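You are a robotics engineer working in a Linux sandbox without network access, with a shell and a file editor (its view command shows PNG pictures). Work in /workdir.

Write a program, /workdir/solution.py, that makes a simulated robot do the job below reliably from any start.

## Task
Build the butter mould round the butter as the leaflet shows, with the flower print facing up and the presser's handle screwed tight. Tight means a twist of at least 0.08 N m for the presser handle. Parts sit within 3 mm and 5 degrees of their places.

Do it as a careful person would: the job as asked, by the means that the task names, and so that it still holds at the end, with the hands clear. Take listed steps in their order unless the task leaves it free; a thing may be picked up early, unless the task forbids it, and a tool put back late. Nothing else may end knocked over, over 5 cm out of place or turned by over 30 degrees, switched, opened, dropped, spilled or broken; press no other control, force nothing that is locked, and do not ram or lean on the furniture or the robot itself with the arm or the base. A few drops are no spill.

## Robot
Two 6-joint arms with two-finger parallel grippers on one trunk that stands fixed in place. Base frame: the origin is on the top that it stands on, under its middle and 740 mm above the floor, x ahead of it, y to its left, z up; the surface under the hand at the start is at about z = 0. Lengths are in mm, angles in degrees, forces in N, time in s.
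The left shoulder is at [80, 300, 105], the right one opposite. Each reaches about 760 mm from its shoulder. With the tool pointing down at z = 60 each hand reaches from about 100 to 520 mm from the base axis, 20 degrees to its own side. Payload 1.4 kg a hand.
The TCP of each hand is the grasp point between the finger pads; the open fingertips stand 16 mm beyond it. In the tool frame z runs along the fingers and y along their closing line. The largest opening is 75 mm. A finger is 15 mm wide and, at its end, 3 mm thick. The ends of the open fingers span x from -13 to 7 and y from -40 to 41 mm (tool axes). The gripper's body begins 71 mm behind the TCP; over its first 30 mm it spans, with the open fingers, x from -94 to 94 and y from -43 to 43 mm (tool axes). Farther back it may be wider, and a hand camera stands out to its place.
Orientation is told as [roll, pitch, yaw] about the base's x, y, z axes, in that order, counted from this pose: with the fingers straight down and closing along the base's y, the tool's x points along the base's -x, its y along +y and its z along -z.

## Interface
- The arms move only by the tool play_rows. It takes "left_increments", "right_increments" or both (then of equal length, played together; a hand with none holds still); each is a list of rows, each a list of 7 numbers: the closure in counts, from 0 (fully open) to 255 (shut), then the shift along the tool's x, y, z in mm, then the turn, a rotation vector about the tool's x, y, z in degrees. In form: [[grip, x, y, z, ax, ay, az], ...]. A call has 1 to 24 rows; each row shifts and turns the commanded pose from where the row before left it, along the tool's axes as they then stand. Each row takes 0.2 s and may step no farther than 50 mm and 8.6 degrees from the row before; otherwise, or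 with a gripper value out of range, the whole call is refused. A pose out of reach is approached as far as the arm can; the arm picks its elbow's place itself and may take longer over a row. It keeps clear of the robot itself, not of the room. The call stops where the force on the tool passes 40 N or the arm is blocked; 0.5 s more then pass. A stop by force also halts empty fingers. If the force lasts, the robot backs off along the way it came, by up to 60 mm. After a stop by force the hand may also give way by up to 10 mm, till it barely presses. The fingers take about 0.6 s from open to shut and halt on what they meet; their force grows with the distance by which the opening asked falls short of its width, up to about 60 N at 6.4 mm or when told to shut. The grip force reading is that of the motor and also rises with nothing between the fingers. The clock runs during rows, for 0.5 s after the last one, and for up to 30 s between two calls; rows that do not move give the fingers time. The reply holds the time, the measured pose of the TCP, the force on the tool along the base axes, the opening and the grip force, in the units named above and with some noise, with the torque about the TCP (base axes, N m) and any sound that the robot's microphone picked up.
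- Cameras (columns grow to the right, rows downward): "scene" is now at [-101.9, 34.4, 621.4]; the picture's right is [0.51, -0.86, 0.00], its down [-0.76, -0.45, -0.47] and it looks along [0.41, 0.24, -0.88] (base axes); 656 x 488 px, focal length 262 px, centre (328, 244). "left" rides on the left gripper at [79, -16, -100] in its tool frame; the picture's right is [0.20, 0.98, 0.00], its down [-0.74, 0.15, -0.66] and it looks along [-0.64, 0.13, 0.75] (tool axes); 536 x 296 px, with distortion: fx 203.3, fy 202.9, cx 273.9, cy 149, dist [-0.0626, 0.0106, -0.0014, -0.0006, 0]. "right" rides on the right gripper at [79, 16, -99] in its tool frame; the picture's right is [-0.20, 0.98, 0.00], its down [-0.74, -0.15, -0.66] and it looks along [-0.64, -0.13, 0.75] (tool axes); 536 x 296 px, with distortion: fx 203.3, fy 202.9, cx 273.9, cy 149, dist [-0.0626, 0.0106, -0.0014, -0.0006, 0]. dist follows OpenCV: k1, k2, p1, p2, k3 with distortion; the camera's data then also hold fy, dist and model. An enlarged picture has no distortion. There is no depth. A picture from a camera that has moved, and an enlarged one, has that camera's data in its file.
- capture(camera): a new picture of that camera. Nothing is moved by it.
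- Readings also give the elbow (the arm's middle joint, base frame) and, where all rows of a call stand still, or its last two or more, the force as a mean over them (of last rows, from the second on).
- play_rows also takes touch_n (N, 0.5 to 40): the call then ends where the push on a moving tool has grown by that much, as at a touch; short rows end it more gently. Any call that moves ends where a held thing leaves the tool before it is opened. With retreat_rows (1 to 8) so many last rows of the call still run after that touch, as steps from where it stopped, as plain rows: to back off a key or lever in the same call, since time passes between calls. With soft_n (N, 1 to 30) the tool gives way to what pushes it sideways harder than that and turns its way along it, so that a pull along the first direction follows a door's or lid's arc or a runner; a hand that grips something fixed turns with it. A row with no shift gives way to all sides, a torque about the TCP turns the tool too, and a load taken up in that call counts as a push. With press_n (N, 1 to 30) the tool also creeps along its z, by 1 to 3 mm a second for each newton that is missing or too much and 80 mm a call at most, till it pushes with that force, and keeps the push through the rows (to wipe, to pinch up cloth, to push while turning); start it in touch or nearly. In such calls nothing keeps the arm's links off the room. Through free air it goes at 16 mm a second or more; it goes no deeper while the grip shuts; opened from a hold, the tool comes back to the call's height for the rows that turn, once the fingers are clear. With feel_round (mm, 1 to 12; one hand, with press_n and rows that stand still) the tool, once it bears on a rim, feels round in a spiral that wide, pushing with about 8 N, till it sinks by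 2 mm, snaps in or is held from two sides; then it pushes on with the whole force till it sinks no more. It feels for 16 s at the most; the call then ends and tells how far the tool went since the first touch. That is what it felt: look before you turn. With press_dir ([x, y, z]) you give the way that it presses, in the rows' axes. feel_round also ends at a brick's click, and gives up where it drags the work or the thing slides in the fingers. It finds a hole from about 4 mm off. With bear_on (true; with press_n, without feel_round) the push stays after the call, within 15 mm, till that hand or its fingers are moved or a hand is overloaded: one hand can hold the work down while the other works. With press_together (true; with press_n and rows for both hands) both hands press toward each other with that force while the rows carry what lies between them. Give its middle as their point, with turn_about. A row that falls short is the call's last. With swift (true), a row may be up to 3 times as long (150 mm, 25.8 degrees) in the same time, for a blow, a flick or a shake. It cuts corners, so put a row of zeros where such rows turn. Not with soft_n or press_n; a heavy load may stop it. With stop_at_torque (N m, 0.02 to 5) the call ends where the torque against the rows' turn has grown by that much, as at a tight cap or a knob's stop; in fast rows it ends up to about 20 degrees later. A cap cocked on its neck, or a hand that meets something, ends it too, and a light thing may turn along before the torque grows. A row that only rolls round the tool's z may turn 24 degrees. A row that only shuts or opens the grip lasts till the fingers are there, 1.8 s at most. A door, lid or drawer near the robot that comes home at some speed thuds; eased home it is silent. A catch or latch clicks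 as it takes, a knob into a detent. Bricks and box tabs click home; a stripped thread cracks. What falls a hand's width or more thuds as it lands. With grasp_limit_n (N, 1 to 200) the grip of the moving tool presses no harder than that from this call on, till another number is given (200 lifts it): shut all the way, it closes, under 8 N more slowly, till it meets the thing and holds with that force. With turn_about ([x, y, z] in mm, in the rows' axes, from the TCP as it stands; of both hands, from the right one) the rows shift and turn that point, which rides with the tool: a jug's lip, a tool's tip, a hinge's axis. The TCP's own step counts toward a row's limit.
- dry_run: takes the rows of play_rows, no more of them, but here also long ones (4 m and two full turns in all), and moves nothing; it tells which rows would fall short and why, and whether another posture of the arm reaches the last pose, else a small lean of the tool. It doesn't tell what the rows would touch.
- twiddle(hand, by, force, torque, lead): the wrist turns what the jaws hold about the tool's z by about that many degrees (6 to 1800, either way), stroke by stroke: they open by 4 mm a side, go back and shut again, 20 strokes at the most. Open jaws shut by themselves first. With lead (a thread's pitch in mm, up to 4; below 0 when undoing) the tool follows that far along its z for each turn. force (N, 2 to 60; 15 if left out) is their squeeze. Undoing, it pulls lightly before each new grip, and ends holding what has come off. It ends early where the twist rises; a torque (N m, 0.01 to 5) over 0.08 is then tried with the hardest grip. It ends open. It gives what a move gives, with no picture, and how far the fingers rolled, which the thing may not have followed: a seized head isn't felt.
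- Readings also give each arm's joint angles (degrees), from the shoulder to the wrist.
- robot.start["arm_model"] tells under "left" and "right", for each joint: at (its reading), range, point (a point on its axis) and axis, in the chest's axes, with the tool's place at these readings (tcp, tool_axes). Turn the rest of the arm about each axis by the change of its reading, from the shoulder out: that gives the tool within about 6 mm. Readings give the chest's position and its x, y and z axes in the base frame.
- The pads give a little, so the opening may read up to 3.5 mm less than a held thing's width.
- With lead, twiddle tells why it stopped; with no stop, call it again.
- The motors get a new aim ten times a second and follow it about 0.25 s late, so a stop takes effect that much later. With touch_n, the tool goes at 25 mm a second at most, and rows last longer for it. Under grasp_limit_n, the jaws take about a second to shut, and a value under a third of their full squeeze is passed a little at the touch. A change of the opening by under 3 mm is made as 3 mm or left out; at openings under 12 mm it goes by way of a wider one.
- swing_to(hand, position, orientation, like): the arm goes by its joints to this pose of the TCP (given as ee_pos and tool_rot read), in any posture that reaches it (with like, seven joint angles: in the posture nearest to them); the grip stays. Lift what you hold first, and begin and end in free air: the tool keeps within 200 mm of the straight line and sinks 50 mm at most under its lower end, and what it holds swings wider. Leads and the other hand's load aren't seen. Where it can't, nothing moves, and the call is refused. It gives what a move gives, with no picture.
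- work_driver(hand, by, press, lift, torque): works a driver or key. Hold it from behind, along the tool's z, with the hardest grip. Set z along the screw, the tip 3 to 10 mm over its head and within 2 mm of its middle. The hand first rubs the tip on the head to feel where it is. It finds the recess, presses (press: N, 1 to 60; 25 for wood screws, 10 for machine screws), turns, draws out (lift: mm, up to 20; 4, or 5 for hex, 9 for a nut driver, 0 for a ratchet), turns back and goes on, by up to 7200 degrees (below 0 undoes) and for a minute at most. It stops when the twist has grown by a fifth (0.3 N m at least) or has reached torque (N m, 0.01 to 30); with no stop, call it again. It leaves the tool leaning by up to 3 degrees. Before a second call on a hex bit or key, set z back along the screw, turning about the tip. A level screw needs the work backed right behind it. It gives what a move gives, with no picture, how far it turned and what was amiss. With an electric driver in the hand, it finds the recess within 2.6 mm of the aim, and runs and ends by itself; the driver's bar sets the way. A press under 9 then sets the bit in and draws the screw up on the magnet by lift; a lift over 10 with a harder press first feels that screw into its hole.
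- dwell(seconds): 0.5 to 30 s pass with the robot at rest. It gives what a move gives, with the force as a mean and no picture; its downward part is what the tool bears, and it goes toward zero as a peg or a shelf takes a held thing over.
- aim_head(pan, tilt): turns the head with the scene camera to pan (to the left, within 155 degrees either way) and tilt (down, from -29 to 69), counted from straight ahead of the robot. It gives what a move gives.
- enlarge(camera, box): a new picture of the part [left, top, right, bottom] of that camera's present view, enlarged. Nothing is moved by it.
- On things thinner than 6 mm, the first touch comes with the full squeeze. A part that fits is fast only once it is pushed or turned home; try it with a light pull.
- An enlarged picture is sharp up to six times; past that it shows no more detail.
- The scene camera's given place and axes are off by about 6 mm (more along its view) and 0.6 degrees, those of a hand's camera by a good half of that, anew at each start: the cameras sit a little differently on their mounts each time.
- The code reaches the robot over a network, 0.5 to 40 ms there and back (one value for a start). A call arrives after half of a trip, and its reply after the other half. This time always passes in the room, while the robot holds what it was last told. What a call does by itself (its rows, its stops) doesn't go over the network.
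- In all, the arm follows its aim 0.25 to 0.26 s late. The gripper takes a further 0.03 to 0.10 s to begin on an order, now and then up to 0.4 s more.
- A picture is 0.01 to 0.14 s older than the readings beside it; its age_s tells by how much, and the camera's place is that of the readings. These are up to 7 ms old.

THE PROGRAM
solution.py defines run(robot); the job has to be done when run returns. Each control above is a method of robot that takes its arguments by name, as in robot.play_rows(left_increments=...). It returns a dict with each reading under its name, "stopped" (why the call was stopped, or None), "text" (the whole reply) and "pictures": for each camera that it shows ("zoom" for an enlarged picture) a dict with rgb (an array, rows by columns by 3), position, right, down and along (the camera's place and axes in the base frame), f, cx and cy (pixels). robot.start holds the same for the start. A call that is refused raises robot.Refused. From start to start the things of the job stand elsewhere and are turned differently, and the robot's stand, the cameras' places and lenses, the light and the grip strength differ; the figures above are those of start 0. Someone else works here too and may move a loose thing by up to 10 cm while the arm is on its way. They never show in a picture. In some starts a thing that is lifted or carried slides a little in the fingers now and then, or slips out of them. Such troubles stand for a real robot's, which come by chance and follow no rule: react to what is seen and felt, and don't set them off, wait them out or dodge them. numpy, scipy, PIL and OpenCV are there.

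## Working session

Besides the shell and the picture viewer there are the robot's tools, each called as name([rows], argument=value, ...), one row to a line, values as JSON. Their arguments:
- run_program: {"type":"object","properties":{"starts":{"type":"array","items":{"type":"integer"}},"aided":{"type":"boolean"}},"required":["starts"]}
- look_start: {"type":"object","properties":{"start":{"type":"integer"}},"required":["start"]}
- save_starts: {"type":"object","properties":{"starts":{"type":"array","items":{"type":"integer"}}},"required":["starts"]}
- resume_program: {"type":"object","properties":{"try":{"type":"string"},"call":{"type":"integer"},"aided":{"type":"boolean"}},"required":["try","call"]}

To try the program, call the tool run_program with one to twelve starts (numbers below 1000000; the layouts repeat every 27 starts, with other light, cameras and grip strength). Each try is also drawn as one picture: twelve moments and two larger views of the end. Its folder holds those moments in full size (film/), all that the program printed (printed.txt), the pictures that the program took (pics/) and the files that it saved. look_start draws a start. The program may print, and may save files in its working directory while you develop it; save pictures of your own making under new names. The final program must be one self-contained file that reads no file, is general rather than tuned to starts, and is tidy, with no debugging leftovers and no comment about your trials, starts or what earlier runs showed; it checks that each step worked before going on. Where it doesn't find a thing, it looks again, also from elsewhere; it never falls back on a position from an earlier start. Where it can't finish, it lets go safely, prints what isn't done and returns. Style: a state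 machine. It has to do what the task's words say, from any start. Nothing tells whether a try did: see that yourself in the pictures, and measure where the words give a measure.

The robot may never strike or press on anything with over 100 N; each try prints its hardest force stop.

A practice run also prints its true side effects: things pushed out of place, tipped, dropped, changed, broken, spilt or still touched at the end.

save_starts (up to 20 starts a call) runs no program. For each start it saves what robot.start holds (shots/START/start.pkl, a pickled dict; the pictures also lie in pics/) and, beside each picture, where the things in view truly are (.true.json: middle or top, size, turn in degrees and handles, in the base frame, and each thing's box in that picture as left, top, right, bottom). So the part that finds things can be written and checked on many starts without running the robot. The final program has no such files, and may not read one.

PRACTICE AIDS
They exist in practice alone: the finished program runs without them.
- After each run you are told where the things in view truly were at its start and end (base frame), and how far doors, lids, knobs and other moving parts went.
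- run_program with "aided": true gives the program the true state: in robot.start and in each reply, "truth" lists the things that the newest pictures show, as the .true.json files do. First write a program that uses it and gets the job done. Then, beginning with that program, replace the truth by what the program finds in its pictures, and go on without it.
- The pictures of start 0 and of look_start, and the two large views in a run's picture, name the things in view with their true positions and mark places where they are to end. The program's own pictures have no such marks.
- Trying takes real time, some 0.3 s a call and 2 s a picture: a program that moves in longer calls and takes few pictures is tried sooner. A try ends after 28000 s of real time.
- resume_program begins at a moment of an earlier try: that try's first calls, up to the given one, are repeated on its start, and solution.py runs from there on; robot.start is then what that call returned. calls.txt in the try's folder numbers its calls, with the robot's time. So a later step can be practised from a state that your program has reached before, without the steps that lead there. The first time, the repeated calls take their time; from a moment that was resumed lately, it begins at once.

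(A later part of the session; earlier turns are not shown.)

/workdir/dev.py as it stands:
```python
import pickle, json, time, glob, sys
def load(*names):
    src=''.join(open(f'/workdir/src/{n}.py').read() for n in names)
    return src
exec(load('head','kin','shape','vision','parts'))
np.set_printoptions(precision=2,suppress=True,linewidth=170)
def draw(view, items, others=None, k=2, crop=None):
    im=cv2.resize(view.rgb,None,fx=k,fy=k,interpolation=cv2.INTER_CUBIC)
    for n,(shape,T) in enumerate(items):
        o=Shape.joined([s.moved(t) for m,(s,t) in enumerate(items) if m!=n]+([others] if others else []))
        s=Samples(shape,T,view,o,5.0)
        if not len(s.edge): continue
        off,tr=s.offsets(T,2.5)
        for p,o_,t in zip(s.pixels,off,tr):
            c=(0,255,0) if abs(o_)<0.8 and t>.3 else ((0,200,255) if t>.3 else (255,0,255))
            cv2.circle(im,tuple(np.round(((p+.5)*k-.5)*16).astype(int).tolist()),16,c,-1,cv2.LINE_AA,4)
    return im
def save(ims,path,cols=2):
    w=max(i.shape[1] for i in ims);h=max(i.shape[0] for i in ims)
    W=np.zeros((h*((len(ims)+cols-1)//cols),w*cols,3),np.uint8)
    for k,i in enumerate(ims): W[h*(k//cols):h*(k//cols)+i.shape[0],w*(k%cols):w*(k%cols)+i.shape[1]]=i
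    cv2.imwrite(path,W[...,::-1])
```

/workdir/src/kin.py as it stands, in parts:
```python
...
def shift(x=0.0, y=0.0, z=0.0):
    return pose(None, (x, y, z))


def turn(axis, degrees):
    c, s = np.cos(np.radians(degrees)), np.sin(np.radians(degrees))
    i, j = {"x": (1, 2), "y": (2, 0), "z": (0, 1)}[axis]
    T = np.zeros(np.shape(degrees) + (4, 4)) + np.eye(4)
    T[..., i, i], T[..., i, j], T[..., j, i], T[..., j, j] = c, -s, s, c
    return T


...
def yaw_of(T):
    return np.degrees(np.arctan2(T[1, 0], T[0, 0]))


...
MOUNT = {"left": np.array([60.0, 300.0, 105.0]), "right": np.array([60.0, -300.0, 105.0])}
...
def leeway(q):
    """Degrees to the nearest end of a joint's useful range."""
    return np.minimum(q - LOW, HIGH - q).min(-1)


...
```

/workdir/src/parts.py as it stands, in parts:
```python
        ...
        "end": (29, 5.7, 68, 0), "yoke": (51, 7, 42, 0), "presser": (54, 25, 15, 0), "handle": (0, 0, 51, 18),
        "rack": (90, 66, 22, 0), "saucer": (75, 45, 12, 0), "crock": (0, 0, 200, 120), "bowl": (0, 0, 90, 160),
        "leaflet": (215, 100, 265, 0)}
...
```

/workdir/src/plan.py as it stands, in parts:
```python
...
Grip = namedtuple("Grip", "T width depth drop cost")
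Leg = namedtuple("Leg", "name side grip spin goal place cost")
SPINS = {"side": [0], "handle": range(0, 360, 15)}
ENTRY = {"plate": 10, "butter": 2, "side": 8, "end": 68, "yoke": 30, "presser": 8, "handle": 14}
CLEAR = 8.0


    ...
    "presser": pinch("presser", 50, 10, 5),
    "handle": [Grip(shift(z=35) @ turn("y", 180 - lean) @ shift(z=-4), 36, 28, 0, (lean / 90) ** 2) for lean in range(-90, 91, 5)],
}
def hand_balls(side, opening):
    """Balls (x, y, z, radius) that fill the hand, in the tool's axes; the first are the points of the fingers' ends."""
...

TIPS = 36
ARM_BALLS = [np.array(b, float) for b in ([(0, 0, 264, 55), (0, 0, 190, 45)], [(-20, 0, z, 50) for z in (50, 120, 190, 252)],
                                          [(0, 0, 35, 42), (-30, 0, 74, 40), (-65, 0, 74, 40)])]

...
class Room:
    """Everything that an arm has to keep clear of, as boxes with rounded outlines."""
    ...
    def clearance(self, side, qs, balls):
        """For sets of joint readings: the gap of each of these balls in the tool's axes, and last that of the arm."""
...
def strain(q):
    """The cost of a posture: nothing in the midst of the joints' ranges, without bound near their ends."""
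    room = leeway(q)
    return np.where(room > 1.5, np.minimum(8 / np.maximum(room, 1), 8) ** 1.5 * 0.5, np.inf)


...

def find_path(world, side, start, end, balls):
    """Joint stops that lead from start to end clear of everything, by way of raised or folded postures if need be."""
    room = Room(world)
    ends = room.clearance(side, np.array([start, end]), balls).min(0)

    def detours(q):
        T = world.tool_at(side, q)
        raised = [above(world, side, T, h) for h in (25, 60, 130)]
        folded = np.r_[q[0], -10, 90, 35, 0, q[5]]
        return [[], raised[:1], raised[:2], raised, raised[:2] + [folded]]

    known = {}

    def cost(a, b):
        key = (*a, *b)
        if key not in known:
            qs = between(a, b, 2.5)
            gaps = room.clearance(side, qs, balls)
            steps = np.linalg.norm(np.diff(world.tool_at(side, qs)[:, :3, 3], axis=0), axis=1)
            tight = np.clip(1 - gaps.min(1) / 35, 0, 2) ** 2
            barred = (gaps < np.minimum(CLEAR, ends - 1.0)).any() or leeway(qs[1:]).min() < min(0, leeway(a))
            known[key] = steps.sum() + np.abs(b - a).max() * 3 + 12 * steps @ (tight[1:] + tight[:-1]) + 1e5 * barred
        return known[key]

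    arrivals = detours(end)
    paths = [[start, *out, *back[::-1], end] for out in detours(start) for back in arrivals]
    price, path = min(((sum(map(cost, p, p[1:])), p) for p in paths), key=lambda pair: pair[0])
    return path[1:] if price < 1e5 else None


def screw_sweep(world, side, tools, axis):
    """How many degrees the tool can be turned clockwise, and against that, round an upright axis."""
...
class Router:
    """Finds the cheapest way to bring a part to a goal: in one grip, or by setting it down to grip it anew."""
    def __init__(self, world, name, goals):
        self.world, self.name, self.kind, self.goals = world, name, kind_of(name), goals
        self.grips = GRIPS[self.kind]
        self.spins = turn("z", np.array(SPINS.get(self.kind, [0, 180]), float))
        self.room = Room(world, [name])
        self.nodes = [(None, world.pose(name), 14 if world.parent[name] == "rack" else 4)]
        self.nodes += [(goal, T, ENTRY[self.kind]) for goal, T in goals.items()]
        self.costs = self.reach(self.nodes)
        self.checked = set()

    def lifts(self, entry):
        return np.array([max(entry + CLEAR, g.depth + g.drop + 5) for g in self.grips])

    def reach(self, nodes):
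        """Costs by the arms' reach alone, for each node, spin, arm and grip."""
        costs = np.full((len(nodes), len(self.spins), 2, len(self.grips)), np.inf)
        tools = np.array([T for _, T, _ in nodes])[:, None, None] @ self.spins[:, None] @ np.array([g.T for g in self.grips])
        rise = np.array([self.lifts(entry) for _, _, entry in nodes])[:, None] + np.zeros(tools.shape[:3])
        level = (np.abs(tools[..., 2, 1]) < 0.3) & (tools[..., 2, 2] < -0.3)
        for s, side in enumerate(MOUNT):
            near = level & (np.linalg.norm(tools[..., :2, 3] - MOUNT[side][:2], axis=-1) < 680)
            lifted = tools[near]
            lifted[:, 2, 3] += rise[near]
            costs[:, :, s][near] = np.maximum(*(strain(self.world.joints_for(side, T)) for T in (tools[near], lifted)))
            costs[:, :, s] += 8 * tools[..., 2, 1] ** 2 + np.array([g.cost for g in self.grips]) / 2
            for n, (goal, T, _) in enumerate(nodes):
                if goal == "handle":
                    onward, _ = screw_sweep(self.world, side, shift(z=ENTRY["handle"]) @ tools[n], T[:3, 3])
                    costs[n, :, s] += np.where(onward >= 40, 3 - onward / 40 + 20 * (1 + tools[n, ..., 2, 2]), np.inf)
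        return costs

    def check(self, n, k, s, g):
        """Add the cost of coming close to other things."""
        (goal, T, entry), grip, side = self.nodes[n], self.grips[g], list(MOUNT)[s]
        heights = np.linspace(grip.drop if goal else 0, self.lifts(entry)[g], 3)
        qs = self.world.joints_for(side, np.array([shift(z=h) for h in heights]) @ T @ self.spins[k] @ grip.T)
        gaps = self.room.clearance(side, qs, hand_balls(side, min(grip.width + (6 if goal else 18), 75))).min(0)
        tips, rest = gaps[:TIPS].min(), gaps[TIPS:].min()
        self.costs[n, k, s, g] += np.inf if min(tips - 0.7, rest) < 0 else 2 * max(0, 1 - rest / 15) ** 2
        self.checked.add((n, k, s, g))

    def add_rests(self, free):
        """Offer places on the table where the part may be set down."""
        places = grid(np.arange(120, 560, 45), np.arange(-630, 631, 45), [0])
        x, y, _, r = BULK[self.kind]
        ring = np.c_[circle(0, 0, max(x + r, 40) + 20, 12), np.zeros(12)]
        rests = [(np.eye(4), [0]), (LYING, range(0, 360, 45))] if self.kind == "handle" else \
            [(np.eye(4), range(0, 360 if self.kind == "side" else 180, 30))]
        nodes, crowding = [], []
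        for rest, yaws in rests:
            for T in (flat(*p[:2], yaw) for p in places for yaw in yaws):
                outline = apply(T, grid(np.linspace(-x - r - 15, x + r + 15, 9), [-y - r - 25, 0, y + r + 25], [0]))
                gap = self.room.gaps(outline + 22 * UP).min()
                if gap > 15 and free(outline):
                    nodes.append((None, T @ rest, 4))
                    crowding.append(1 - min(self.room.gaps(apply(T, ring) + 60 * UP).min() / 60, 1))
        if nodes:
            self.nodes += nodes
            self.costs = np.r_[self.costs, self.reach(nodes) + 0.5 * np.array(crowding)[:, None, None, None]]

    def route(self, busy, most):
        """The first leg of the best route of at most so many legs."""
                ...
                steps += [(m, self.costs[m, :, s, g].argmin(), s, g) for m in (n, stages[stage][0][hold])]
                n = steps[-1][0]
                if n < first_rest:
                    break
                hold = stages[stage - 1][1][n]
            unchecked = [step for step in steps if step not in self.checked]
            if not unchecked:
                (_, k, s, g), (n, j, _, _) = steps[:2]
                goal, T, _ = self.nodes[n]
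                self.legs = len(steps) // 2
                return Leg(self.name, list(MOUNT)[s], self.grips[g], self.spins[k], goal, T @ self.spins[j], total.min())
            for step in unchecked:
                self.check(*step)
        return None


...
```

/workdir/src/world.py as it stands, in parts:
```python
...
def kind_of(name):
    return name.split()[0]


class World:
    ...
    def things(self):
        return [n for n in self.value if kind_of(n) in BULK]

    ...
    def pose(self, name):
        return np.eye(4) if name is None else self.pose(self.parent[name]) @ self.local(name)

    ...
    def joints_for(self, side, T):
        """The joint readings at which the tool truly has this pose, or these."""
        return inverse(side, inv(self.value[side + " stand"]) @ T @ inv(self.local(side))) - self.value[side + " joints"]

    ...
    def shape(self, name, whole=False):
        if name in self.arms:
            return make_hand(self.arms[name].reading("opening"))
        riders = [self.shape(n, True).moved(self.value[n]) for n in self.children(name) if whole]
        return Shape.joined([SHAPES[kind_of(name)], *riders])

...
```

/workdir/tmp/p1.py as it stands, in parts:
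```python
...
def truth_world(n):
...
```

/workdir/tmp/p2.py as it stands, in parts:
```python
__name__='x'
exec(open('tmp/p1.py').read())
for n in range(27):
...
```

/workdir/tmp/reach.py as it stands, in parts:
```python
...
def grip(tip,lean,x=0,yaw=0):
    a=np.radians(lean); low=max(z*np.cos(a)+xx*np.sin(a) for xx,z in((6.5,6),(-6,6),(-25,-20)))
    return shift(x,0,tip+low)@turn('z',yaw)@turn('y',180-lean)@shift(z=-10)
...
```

```bash
cd /workdir; cat > tmp/p3.py <<'E'
__name__='x'
exec(open('tmp/p1.py').read())
for n in (0,12,8,6):
    w=truth_world(n); B=w.pose('base')
    for m,g in (('plate','plate'),('butter','butter'),('side 1','side A'),('side 2','side B'),('end 1','end A'),('end 2','end B')): w.put(m,PLACES[g],np.eye(6),'base')
    g=max(('yoke A','yoke B'),key=lambda g:(B@PLACES[g])[0,3]); room=Room(w); print(n,(B@PLACES[g])[:3,3],yaw_of(B),'leaflet' in w.value)
    for sp in (0,180):
        for i,G in enumerate(GRIPS['yoke']):
            qs=w.joints_for('left',np.array([shift(z=h) for h in (1,12,38)])@B@PLACES[g]@turn('z',sp)@G.T)
            if leeway(qs)[0]>0:
                c=room.clearance('left',qs,hand_balls('left',20)).min(0)
                print('  ',sp,-45+5*i,leeway(qs),qs[2].round(),'tips',c[:TIPS].min().round(1),'rest',c[TIPS:].min().round(1),c[TIPS:].argmin())
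E
python3 tmp/p3.py
```

```text
0 [512.98 358.02  63.  ] -9.0 True
   0 15 [  0.94  -2.86 -17.91] [  7.  56.  14. 106.  14. -74.] tips 3.4 rest 33.8 7
   0 20 [  3.51   0.04 -11.59] [  5.  50.  25. 100.  19. -75.] tips 3.4 rest 33.4 7
   0 25 [ 5.75  2.5  -7.13] [  3.  46.  33.  95.  24. -77.] tips 3.4 rest 32.8 7
   0 30 [ 7.7   4.62 -4.  ] [  1.  44.  38.  92.  29. -78.] tips 3.4 rest 31.8 7
   0 35 [ 9.38  6.44 -1.52] [ -1.  42.  43.  90.  35. -80.] tips 3.4 rest 30.5 7
   0 40 [10.78  7.96  0.48] [ -3.  41.  46.  88.  40. -82.] tips 3.4 rest 28.9 7
   0 45 [11.89  9.16  2.07] [ -4.  40.  50.  86.  45. -84.] tips 3.4 rest 27.0 7
   0 50 [12.65 10.01  3.22] [ -6.  39.  52.  85.  50. -86.] tips 3.4 rest 24.9 7
   0 55 [12.97 10.41  3.89] [ -8.  39.  55.  84.  55. -88.] tips 3.4 rest 22.5 7
   0 60 [12.7  10.21  3.91] [ -9.  40.  57.  84.  60. -91.] tips 3.4 rest 19.9 7
   0 65 [11.55  9.13  3.03] [-11.  41.  58.  85.  65. -94.] tips 3.4 rest 17.0 7
   180 -45 [15.86 13.57  7.87] [-13.  41.  63.  80.  45.  85.] tips 3.1 rest 5.8 0
   180 -40 [15.06 12.7   6.79] [-11.  40.  61.  81.  40.  87.] tips 3.4 rest 8.9 0
   180 -35 [13.99 11.56  5.43] [-10.  40.  59.  83.  35.  89.] tips 3.4 rest 12.2 0
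   180 -30 [12.69 10.17  3.79] [-9. 40. 56. 84. 30. 90.] tips 3.4 rest 15.4 0
   180 -25 [11.17  8.57  1.9 ] [-7. 40. 53. 86. 25. 92.] tips 3.4 rest 18.6 0
   180 -20 [ 9.42  6.73 -0.28] [-6. 41. 50. 88. 20. 94.] tips 3.4 rest 21.7 0
   180 -15 [ 7.46  4.65 -2.79] [-4. 42. 46. 91. 15. 95.] tips 3.4 rest 24.7 0
   180 -10 [ 5.24  2.3  -5.7 ] [-2. 43. 42. 94. 10. 97.] tips 3.4 rest 27.7 0
   180 -5 [ 2.75 -0.35 -9.17] [-0. 46. 37. 97.  5. 99.] tips 3.4 rest 30.5 0
12 [476.38 220.88  63.  ] -7.0 False
   0 -45 [ 0.18 -2.18 -8.17] [ 10.  46.  54.  96. -43. -67.] tips 3.1 rest 5.8 1
   0 -40 [ 1.89 -0.54 -6.73] [  9.  44.  54.  95. -38. -70.] tips 3.4 rest 8.9 1
   0 -35 [ 3.19  0.69 -5.67] [  8.  43.  53.  94. -34. -72.] tips 3.4 rest 12.2 1
   0 -30 [ 4.16  1.6  -4.93] [  6.  41.  53.  93. -29. -75.] tips 3.4 rest 15.4 1
   0 -25 [ 4.84  2.24 -4.46] [  5.  40.  53.  92. -24. -77.] tips 3.4 rest 18.6 1
   0 -20 [ 5.28  2.62 -4.23] [  3.  39.  52.  92. -20. -79.] tips 3.4 rest 21.7 1
   0 -15 [ 5.5   2.79 -4.2 ] [  1.  39.  51.  92. -15. -82.] tips 3.4 rest 24.7 1
   0 -10 [ 5.51  2.76 -4.37] [ -1.  38.  51.  92. -10. -84.] tips 3.4 rest 27.7 1
   0 -5 [ 5.32  2.53 -4.73] [ -3.  38.  50.  93.  -5. -86.] tips 3.4 rest 30.5 1
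   0 0 [ 4.93  2.11 -5.27] [ -5.  38.  49.  93.   0. -88.] tips 3.4 rest 33.0 1
   0 5 [ 4.06  1.2  -6.36] [ -7.  38.  47.  94.   5. -90.] tips 3.4 rest 33.6 7
   0 10 [ 2.97  0.07 -7.67] [ -9.  39.  46.  96.  10. -92.] tips 3.4 rest 33.9 7
   0 15 [ 1.65 -1.3  -9.22] [-11.  40.  44.  97.  15. -94.] tips 3.4 rest 33.8 7
   0 20 [  0.06  -2.92 -11.05] [-13.  41.  43.  99.  20. -97.] tips 3.4 rest 33.4 7
   180 -15 [ 0.9  -1.99 -9.83] [-22.  44.  42.  98.  14.  74.] tips 3.4 rest 24.7 0
   180 -10 [ 2.09 -0.81 -8.63] [-21.  42.  43.  97.  10.  76.] tips 3.4 rest 27.7 0
   180 -5 [ 3.08  0.17 -7.61] [-19.  41.  44.  96.   5.  78.] tips 3.4 rest 30.5 0
   180 0 [ 3.87  0.97 -6.77] [-17.  40.  45.  95.  -0.  80.] tips 3.4 rest 33.0 0
   180 5 [ 4.18  1.28 -6.46] [-15.  39.  46.  94.  -5.  82.] tips 3.4 rest 33.6 6
   180 10 [ 4.31  1.4  -6.33] [-12.  39.  46.  94. -10.  84.] tips 3.4 rest 33.9 6
   180 15 [ 4.22  1.32 -6.39] [-10.  38.  46.  94. -15.  87.] tips 3.4 rest 33.8 6
   180 20 [ 3.92  1.03 -6.65] [ -8.  38.  47.  95. -20.  89.] tips 3.4 rest 33.4 6
   180 25 [ 3.37  0.49 -7.14] [ -6.  38.  47.  95. -25.  91.] tips 3.4 rest 32.8 6
   180 30 [ 2.54 -0.33 -7.9 ] [ -4.  39.  47.  96. -30.  93.] tips 3.4 rest 31.8 6
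   180 35 [ 1.37 -1.47 -8.97] [ -2.  40.  47.  97. -35.  96.] tips 3.4 rest 30.5 6
8 [574.68 179.23  63.  ] -175.0 False
   0 60 [ 1.34 -8.24 -8.24] [  1.  64.  14.  96. -60.  82.] tips 3.4 rest 19.9 6
   0 65 [ 5.31  0.31 -8.24] [  2.  65.  14.  95. -65.  84.] tips 3.4 rest 17.0 6
   180 -45 [ 4.1   0.15 -9.96] [  4.  67.  14.  98. -45. -92.] tips 3.1 rest 5.8 1
   180 -40 [  0.41  -7.34 -10.64] [  3.  66.  14.  99. -40. -93.] tips 3.4 rest 8.9 1
6 [472.19 282.74  63.  ] -12.0 True
   0 -10 [ 1.67 -1.19 -8.8 ] [  7.  41.  45.  97.  -9. -70.] tips 3.4 rest 27.7 1
   0 -5 [ 3.5   0.67 -6.8 ] [  5.  39.  47.  95.  -5. -72.] tips 3.4 rest 30.5 1
   0 0 [ 5.12  2.32 -5.01] [  4.  37.  50.  93.   0. -74.] tips 3.4 rest 33.0 1
   0 5 [ 6.29  3.5  -3.74] [  1.  36.  51.  92.   5. -76.] tips 3.4 rest 33.6 7
   0 10 [ 7.26  4.49 -2.66] [ -1.  35.  53.  91.  10. -78.] tips 3.4 rest 33.9 7
   0 15 [ 8.04  5.3  -1.76] [ -3.  34.  54.  90.  15. -81.] tips 3.4 rest 33.8 7
   0 20 [ 8.62  5.9  -1.06] [ -5.  33.  56.  89.  20. -83.] tips 3.4 rest 33.4 7
   0 25 [ 8.98  6.29 -0.57] [ -7.  32.  57.  89.  25. -85.] tips 3.4 rest 32.8 7
   0 30 [ 9.09  6.43 -0.32] [ -9.  32.  58.  88.  30. -87.] tips 3.4 rest 31.8 7
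   0 35 [ 8.92  6.29 -0.35] [-11.  32.  59.  88.  35. -89.] tips 3.4 rest 30.5 7
   0 40 [ 8.41  5.82 -0.71] [-14.  32.  60.  89.  40. -92.] tips 3.4 rest 28.9 7
   0 45 [ 7.49  4.93 -1.49] [-15.  33.  61.  89.  45. -95.] tips 3.4 rest 27.0 7
   0 50 [ 6.02  3.51 -2.8 ] [-17.  34.  62.  91.  50. -98.] tips 3.4 rest 24.9 7
   0 55 [ 3.86  1.38 -4.8 ] [ -19.   35.   62.   93.   54. -102.] tips 3.4 rest 22.5 7
   0 60 [ 0.74 -1.68 -7.74] [ -21.   37.   62.   96.   59. -107.] tips 3.4 rest 19.9 7
   180 -45 [10.08  7.83  2.28] [-24.  37.  69.  86.  44.  73.] tips 3.1 rest 5.8 0
   180 -40 [10.87  8.56  2.86] [-23.  36.  68.  85.  39.  76.] tips 3.4 rest 8.9 0
   180 -35 [11.3   8.93  3.08] [-22.  34.  67.  85.  34.  78.] tips 3.4 rest 12.2 0
   180 -30 [11.43  9.01  3.02] [-20.  33.  66.  85.  30.  81.] tips 3.4 rest 15.4 0
   180 -25 [11.3   8.83  2.71] [-18.  33.  65.  85.  25.  83.] tips 3.4 rest 18.6 0
   180 -20 [10.94  8.43  2.17] [-17.  32.  64.  86.  20.  85.] tips 3.4 rest 21.7 0
   180 -15 [10.36  7.81  1.43] [-15.  32.  62.  87.  15.  87.] tips 3.4 rest 24.7 0
   180 -10 [9.59 7.   0.48] [-13.  32.  61.  88.  10.  89.] tips 3.4 rest 27.7 0
   180 -5 [ 8.61  5.98 -0.67] [-11.  32.  59.  89.   5.  91.] tips 3.4 rest 30.5 0
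   180 0 [ 7.43  4.76 -2.02] [-9. 33. 57. 90. -0. 93.] tips 3.4 rest 33.0 0
   180 5 [ 5.77  3.05 -3.91] [-6. 34. 55. 92. -5. 96.] tips 3.4 rest 33.6 6
   180 10 [ 3.87  1.1  -6.05] [ -4.  35.  53.  94. -10.  98.] tips 3.4 rest 33.9 6
   180 15 [ 1.71 -1.11 -8.48] [ -2.  36.  50.  96. -15. 100.] tips 3.4 rest 33.8 6
```

```bash
cd /workdir; python3 - <<'E'
s=open('/workdir/src/plan.py').read()
a=s.index("    def reach(self, nodes):"); b=s.index("    def add_rests")
s=s[:a]+'''    def reach(self, nodes):
        """Costs by the arms' reach alone, for each node, spin, arm and grip."""
        costs = np.full((len(nodes), len(self.spins), 2, len(self.grips)), np.inf)
        holds = np.array([g.T for g in self.grips])
        tools = np.array([T for _, T, _ in nodes])[:, None, None] @ self.spins[:, None] @ holds
        rise = np.array([self.lifts(entry) for _, _, entry in nodes])[:, None] + np.zeros(tools.shape[:3])
        lowest = (tools[..., 2, :3] @ UNDERSIDE[:, :3].T - UNDERSIDE[:, 3]).min(-1) + tools[..., 2, 3]
        level = (np.abs(tools[..., 2, 1]) < 0.3) & (lowest > 0)
        for s, side in enumerate(MOUNT):
            near = level & (np.linalg.norm(tools[..., :2, 3] - MOUNT[side][:2], axis=-1) < 680)
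            lifted = tools[near]
            lifted[:, 2, 3] += rise[near]
            costs[:, :, s][near] = np.maximum(*(strain(self.world.joints_for(side, T)) for T in (tools[near], lifted)))
            for n, (goal, T, entry) in enumerate(nodes):
                if goal and self.kind in SKEW:
                    costs[n, :, s] = [[max(entering(self.world, side, self.kind, T @ spin, hold, h)[1] for h in (0, entry + CLEAR))
                                       for hold in holds] for spin in self.spins]
                if goal == "handle":
                    onward, _ = screw_sweep(self.world, side, shift(z=entry) @ tools[n], T[:3, 3])
                    costs[n, :, s] += np.where(onward >= 40, 3 - onward / 40 + 30 * (1 + tools[n, ..., 2, 2]), np.inf)
            costs[:, :, s] += 8 * tools[..., 2, 1] ** 2 + np.array([g.cost for g in self.grips]) / 2
        return costs

    def check(self, n, k, s, g):
        """Add the cost of coming close to other things."""
        (goal, T, entry), grip, side = self.nodes[n], self.grips[g], list(MOUNT)[s]
        heights = np.linspace(grip.drop if goal else 0, self.lifts(entry)[g], 3)
        qs = np.array([entering(self.world, side, self.kind if goal else None, T @ self.spins[k], grip.T, h)[0] for h in heights])
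        gaps = self.room.clearance(side, qs, hand_balls(side, min(grip.width + (6 if goal else 18), 75))).min(0)
        tips, rest = gaps[:TIPS].min(), gaps[TIPS:].min()
        self.costs[n, k, s, g] += np.inf if min(tips - 0.7, rest) < 0 else 2 * max(0, 1 - rest / 15) ** 2
        self.checked.add((n, k, s, g))

'''+s[b:]
s=s.replace('''def find_path(''','''def entering(world, side, kind, T, hold, height):
    """Joint readings, and their cost, that hold a part this much above the pose T, tipped as far as reach asks and fit allows."""
    pivot, heights, limits = SKEW.get(kind, (0, [0], [0]))
    skews = np.linspace(-1, 1, 21 if kind in SKEW else 1) * np.interp(height, heights, limits)
    qs = world.joints_for(side, shift(z=height) @ T @ shift(z=pivot) @ turn("x", skews) @ shift(z=-pivot) @ hold)
    costs = strain(qs) + np.abs(skews) / 3
    best = costs.argmin() if np.isfinite(costs.min()) else leeway(qs).argmax()
    return qs[best], costs[best]


def find_path(''')
s=s.replace('''CLEAR = 8.0
''','''# The height of the line about which a part may be tipped on its way in, and by how many degrees at each height.
SKEW = {"yoke": (22, [0, 8, 20], [6, 12, 22]), "end": (0, [30, 55, 68], [0, 3, 7])}
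CLEAR = 8.0
''')
s=s.replace('''TIPS = 36
''','''TIPS = 36
UNDERSIDE = np.array([(-78, 0, -71, 21), (-44, 0, -110, 38), (87, 0, -107, 25), (-33, 0, -25, 9)], float)
''')
open('/workdir/src/plan.py','w').write(s)
E
python3 tmp/p1.py
```

```text
0 pl:l10 bu:l10 si:l5 si:l0>l10 en:l25 en:l25e yo:l15 yo:NONE pr:l15 ha:l-40>l15 2s
1 pl:r-20>r10 bu:r15 si:l15 si:l15 en:l20 en:l20 yo:l15 yo:l20 pr:l25 ha:r-65>l-45>l10 2s
2 pl:l10 bu:l30 si:l0 si:l-10 en:l20 en:l30 yo:l15 yo:l40 pr:r25 ha:r50>l20(3) 1s
3 pl:r10 bu:r15 si:r25 si:l30 en:l30 en:r35 yo:l20 yo:? pr:r20 ha:r-40>r20 1s
4 pl:r0 bu:r15 si:l15 si:l20 en:l-20 en:r25 yo:r25 yo:l15 pr:r30 ha:r-45>r10 1s
5 pl:r5 bu:r10 si:r15 si:l10 en:l25 en:r30 yo:l20 yo:l35 pr:r10 ha:NONE 1s
6 pl:l15 bu:l-20>l10 si:l10 si:l5>l15 en:l20 en:l20e yo:l10 yo:l-20 pr:l15 ha:l85>r-40>l10 2s
7 pl:? bu:r10 si:r15 si:r15>r10 en:l35 en:l45 yo:l30 yo:l40 pr:r10 ha:r90>r-40>r10 2s
8 pl:l10 bu:l15 si:l15 si:l25>l10 en:l35 en:l30e yo:l-15 yo:l50(5) pr:l15 ha:r-40>l20(4) 1s
9 pl:r10 bu:r-5 si:r10 si:r20 en:r20 en:r20 yo:r20 yo:r40 pr:r-5 ha:NONE 1s
10 pl:r5 bu:r5 si:r15 si:r0 en:r-20 en:r25 yo:r-10 yo:l35 pr:r10 ha:r70>r50>r10 2s
11 pl:r0 bu:r15 si:r10 si:l-15>r20 en:l40 en:l40 yo:l35 yo:r10 pr:r15 ha:r-45>r10 2s
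12 pl:l5 bu:l15 si:l10 si:l0>l5 en:l15e en:l20e yo:l-5 yo:l-5 pr:l15 ha:l-40>l10 1s
13 pl:r5 bu:r15 si:r10 si:l45 en:r30 en:r25e yo:r-15 yo:l15>r-35 pr:r40 ha:r50>r15 1s
14 pl:r0 bu:r-10 si:r15 si:r15>r0 en:r20 en:r25 yo:r20 yo:l45 pr:r15 ha:r-40>r15 1s
15 pl:r10 bu:r-5 si:r25 si:l10 en:l25 en:r45 yo:r15 yo:r30 pr:r10 ha:r-40>r10 1s
16 pl:l5 bu:l45 si:l10 si:l5 en:l20e en:l20e yo:l5 yo:l15 pr:r0>l10 ha:r-70>r-40>l10 2s
17 pl:l0 bu:l-5 si:l35 si:l-20c(4) en:l20 en:l25 yo:l15 yo:l20 pr:l-5 ha:r-40>l15 1s
18 pl:r0 bu:r5 si:r5 si:r20 en:r20 en:r20 yo:r10 yo:l-30 pr:r5 ha:r-45>r10 1s
19 pl:l5 bu:r20 si:l10 si:l15 en:l20 en:l25 yo:l15 yo:l20 pr:r15 ha:r-40>l10 1s
20 pl:r-5 bu:r0 si:r5 si:r-5 en:r20 en:r20 yo:r25 yo:l10>r20 pr:r-5 ha:r50>r15 1s
21 pl:r5 bu:r-10 si:l10 si:l15 en:l-20 en:r50 yo:l15 yo:l45(4) pr:r-15 ha:r50>l15 2s
22 pl:l10 bu:r30 si:l10 si:l5 en:l-25 en:r45 yo:l-10 yo:l-30(5) pr:r-20 ha:r-45>l20(4) 1s
23 pl:l5 bu:l15 si:l10 si:l10>l5 en:l15e en:l25e yo:l20 yo:l35(5) pr:l15 ha:r-45>l15 1s
24 pl:r-5 bu:r15 si:r40 si:l10>r30 en:l35 en:l40 yo:l35 yo:r-5 pr:r10 ha:r75>r-40>r10 2s
25 pl:r0 bu:r5 si:r10 si:l35 en:r25 en:r25 yo:r15 yo:r20 pr:r10 ha:r-45>r10 1s
26 pl:l30 bu:l10 si:l10 si:l5 en:l15 en:l20 yo:l10 yo:l20 pr:l-10 ha:r50>l10 2s
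```

```bash
cd /workdir; cat > tmp/p4.py <<'E'
__name__='x'
exec(open('tmp/p1.py').read())
for n,kind in ((0,'yoke'),(5,'handle'),(9,'handle')):
    w=truth_world(n); B=w.pose('base')
    for m,g in (('plate','plate'),('butter','butter'),('side 1','side A'),('side 2','side B'),('end 1','end A'),('end 2','end B')): w.put(m,PLACES[g],np.eye(6),'base')
    for name in [m for m in w.things() if kind_of(m)==kind]:
        goals={g:B@T for g,T in PLACES.items() if kind_of(g)==kind}
        r=Router(w,name,goals); r.add_rests(free); print(n,name,w.pose(name)[:3,3],len(r.nodes),[int(np.isfinite(c).sum()) for c in r.costs[:3]])
        leg=r.route(None,3); print('  ',len(r.checked),leg and leg.cost,[int(np.isfinite(c).sum()) for c in r.costs[:3]], sum(1 for c in r.checked if c[0]==0))
        if leg is None:
            idx=np.argwhere(np.isfinite(r.reach(r.nodes[:1])[0]))
            for k,s,g in idx[::max(1,len(idx)//6)]:
                side=list(MOUNT)[s]; q=w.joints_for(side,r.nodes[0][1]@r.spins[k]@r.grips[g].T); c=r.room.clearance(side,q[None],hand_balls(side,r.grips[g].width+18))[0]
                print('     ',k,s,g,q.round(),c[:TIPS].min().round(1),c[TIPS:].min().round(1),c[TIPS:].argmin())
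E
python3 tmp/p4.py
```

```text
0 yoke 1 [367. 770.   0.] 283 [0, 28, 32]
   0 None [0, 28, 32] 0
0 yoke 2 [242. 655.   0.] 283 [13, 28, 32]
   2 0.8327872700565289 [13, 28, 32] 1
5 handle [ 384.85 -394.62   13.45] 389 [12, 203, 324]
   45 None [0, 203, 324] 12
      0 1 33 [-16.  42.  71.  73.   0.   1.] 5.7 -27.7 16
      0 1 35 [-16.  32.  86.  59.  -0.   1.] 6.0 -13.7 16
      1 1 33 [-22.  44.  70.  74.  14.  -9.] -1.5 -39.5 16
      1 1 35 [-22.  33.  86.  60.  15.  -7.] -1.2 -26.0 16
      23 1 33 [-11.  44.  70.  75. -14.  10.] -1.5 -20.3 17
      23 1 35 [-10.  34.  85.  60. -15.   8.] -1.2 -6.6 17
9 handle [ 378.93 -666.3    13.45] 592 [0, 140, 324]
   0 None [0, 140, 324] 0
```

```bash
cd /workdir; python3 - <<'E'
s=open('/workdir/src/plan.py').read()
s=s.replace('''SKEW = {"yoke": (22, [0, 8, 20], [6, 12, 22]), "end": (0, [30, 55, 68], [0, 3, 7])}''',
'''SKEW_IN = {"yoke": (22, [0, 8, 20], [6, 12, 22]), "end": (0, [30, 55, 68], [0, 3, 7])}
SKEW_OUT = {"yoke": (36, [0], [25]), "butter": (24, [0, 30], [10, 20]), "plate": (6, [0, 10], [4, 12]),
            "presser": (8, [0, 10], [4, 12]), "side": (70, [0], [5]), "end": (62, [0], [5])}''')
s=s.replace("def entering(world, side, kind, T, hold, height):","def entering(world, side, skew, T, hold, height):")
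s=s.replace('''    pivot, heights, limits = SKEW.get(kind, (0, [0], [0]))
    skews = np.linspace(-1, 1, 21 if kind in SKEW else 1) * np.interp(height, heights, limits)''','''    pivot, heights, limits = skew or (0, [0], [0])
    skews = np.linspace(-1, 1, 21 if skew else 1) * np.interp(height, heights, limits)''')
s=s.replace('''        self.nodes = [(None, world.pose(name), 14 if world.parent[name] == "rack" else 4)]
        self.nodes += [(goal, T, ENTRY[self.kind]) for goal, T in goals.items()]''','''        self.nodes = [Node(None, world.pose(name), 14 if world.parent[name] == "rack" else 4, SKEW_OUT.get(self.kind))]
        self.nodes += [Node(goal, T, ENTRY[self.kind], SKEW_IN.get(self.kind)) for goal, T in goals.items()]''')
s=s.replace('''Leg = namedtuple("Leg", "name side grip spin goal place cost")''','''Node = namedtuple("Node", "goal T entry skew")
Leg = namedtuple("Leg", "name side grip spin goal place cost")''')
s=s.replace("np.array([T for _, T, _ in nodes])","np.array([node.T for node in nodes])").replace("self.lifts(entry) for _, _, entry in nodes","self.lifts(node.entry) for node in nodes")
s=s.replace('''            for n, (goal, T, entry) in enumerate(nodes):
                if goal and self.kind in SKEW:
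                    costs[n, :, s] = [[max(entering(self.world, side, self.kind, T @ spin, hold, h)[1] for h in (0, entry + CLEAR))
                                       for hold in holds] for spin in self.spins]''','''            for n, (goal, T, entry, skew) in enumerate(nodes):
                for k, g in np.argwhere(near[n] & (costs[n, :, s] > 0.5)) if skew else []:
                    costs[n, k, s, g] = max(entering(self.world, side, skew, T @ self.spins[k], holds[g], h)[1] for h in (0, rise[n, k, g]))''')
s=s.replace("(goal, T, entry), grip, side = self.nodes[n]","(goal, T, entry, skew), grip, side = self.nodes[n]").replace("self.kind if goal else None, T @","skew, T @")
s=s.replace("nodes.append((None, T @ rest, 4))","nodes.append(Node(None, T @ rest, 4, None))").replace("goal, T, _ = self.nodes[n]","goal, T = self.nodes[n][:2]")
s=s.replace("shift(z=-4), 36, 28, 0, (lean / 90) ** 2) for lean in range(-90, 91, 5)]","shift(z=-6), 36, 26, 0, (lean / 120) ** 2) for lean in range(-130, 131, 5)]")
open('/workdir/src/plan.py','w').write(s)
s=open('/workdir/src/parts.py').read()
s=s.replace('"bowl": (0, 0, 90, 160)','"bowl": (0, 0, 85, 154)')
open('/workdir/src/parts.py','w').write(s)
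E
python3 tmp/p1.py
```

```text
0 pl:l10 bu:l10 si:l5 si:l0>l10 en:l25 en:l25e yo:l15 yo:l-35(6) pr:l15 ha:l50>l15 2s
1 pl:r-20>r10 bu:r15 si:l15 si:l15 en:l20 en:l20 yo:l15 yo:l20 pr:l25 ha:r-65>l-45>l10 2s
2 pl:l10 bu:l30 si:l0 si:l-10 en:l20 en:l30 yo:l15 yo:l40 pr:r25 ha:r-40>l20 1s
3 pl:r10 bu:r15 si:r25 si:l30 en:l30 en:r35 yo:l20 yo:? pr:r20 ha:r-40>r20 1s
4 pl:r0 bu:r15 si:l15 si:l20 en:l-20 en:r25 yo:r25 yo:l15 pr:r25 ha:r-45>r10 1s
5 pl:r5 bu:r10 si:r15 si:l10 en:l25 en:r30 yo:l20 yo:l35 pr:r10 ha:r100>r50>r15 2s
6 pl:l15 bu:l-20>l10 si:l10 si:l5>l15 en:l20 en:l20e yo:l10 yo:l-20 pr:l15 ha:l85>r-40>l10 2s
7 pl:? bu:r10 si:r15 si:r15>r10 en:l35 en:l45 yo:l30 yo:l40 pr:r10 ha:r100>l-40>r10 2s
8 pl:l10 bu:l15 si:l15 si:l25>l10 en:l35 en:l30e yo:l-15 yo:l50(5) pr:l15 ha:r50>l20(4) 2s
9 pl:r10 bu:r-5 si:r10 si:r20 en:r20 en:r20 yo:r20 yo:r40 pr:r-5 ha:r105>l50>r15 2s
10 pl:r5 bu:r5 si:r15 si:r0 en:r-20 en:r25 yo:r-10 yo:l35 pr:r10 ha:r75>r50>r10 2s
11 pl:r0 bu:r15 si:r10 si:l-15>r20 en:l40 en:l40 yo:l35 yo:r10 pr:r15 ha:r-45>r10 2s
12 pl:l5 bu:l15 si:l10 si:l0>l5 en:l15e en:l20e yo:l-5 yo:l-5 pr:l15 ha:l-40>l10 2s
13 pl:r5 bu:r15 si:r10 si:l45 en:r30 en:r25e yo:r-15 yo:l15>r-35 pr:r40 ha:r50>r20 2s
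14 pl:r0 bu:r-10 si:r15 si:r10c(5) en:r20 en:r25 yo:r20 yo:l45 pr:r15 ha:r-40>r15 1s
15 pl:r10 bu:r-5 si:r25 si:l10 en:l25 en:r45 yo:r15 yo:r30 pr:r10 ha:r-40>r10 1s
16 pl:l5 bu:l45 si:l10 si:l5 en:l20e en:l20e yo:l5 yo:l15 pr:r0>l10 ha:r-45>l10 2s
17 pl:l0 bu:l-5 si:l35 si:l-15c(3) en:l20 en:l25 yo:l15 yo:l20 pr:l-5 ha:r-40>l20 1s
18 pl:r0 bu:r5 si:r5 si:r20 en:r20 en:r20 yo:r10 yo:l-30 pr:r5 ha:r-45>r10 1s
19 pl:l5 bu:r20 si:l10 si:l15 en:l20 en:l25 yo:l15 yo:l20 pr:r15 ha:r-45>l10 1s
20 pl:r-5 bu:r0 si:r5 si:r-5 en:r20 en:r20 yo:r25 yo:l10>r20 pr:r-5 ha:r50>r15 2s
21 pl:r5 bu:r-10 si:l10 si:l15 en:l-20 en:r50 yo:l15 yo:l45(4) pr:r-15 ha:r50>l15 2s
22 pl:l10 bu:r30 si:l10 si:l5 en:l-25 en:r45 yo:l-10 yo:l-30(5) pr:r-20 ha:r-45>l20(4) 1s
23 pl:l5 bu:l15 si:l10 si:l10>l5 en:l15e en:l25e yo:l20 yo:l35(5) pr:l15 ha:r-45>l15 2s
24 pl:r-5 bu:r15 si:r40 si:l10>r30 en:l35 en:l40 yo:l35 yo:r-5 pr:r10 ha:r75>r-40>r10 2s
25 pl:r0 bu:r5 si:r10 si:l35 en:r25 en:r25 yo:r15 yo:r20 pr:r10 ha:r-45>r10 1s
26 pl:l30 bu:l10 si:l10 si:l5 en:l15 en:l20 yo:l10 yo:l20 pr:l-10 ha:r50>l10 2s
```

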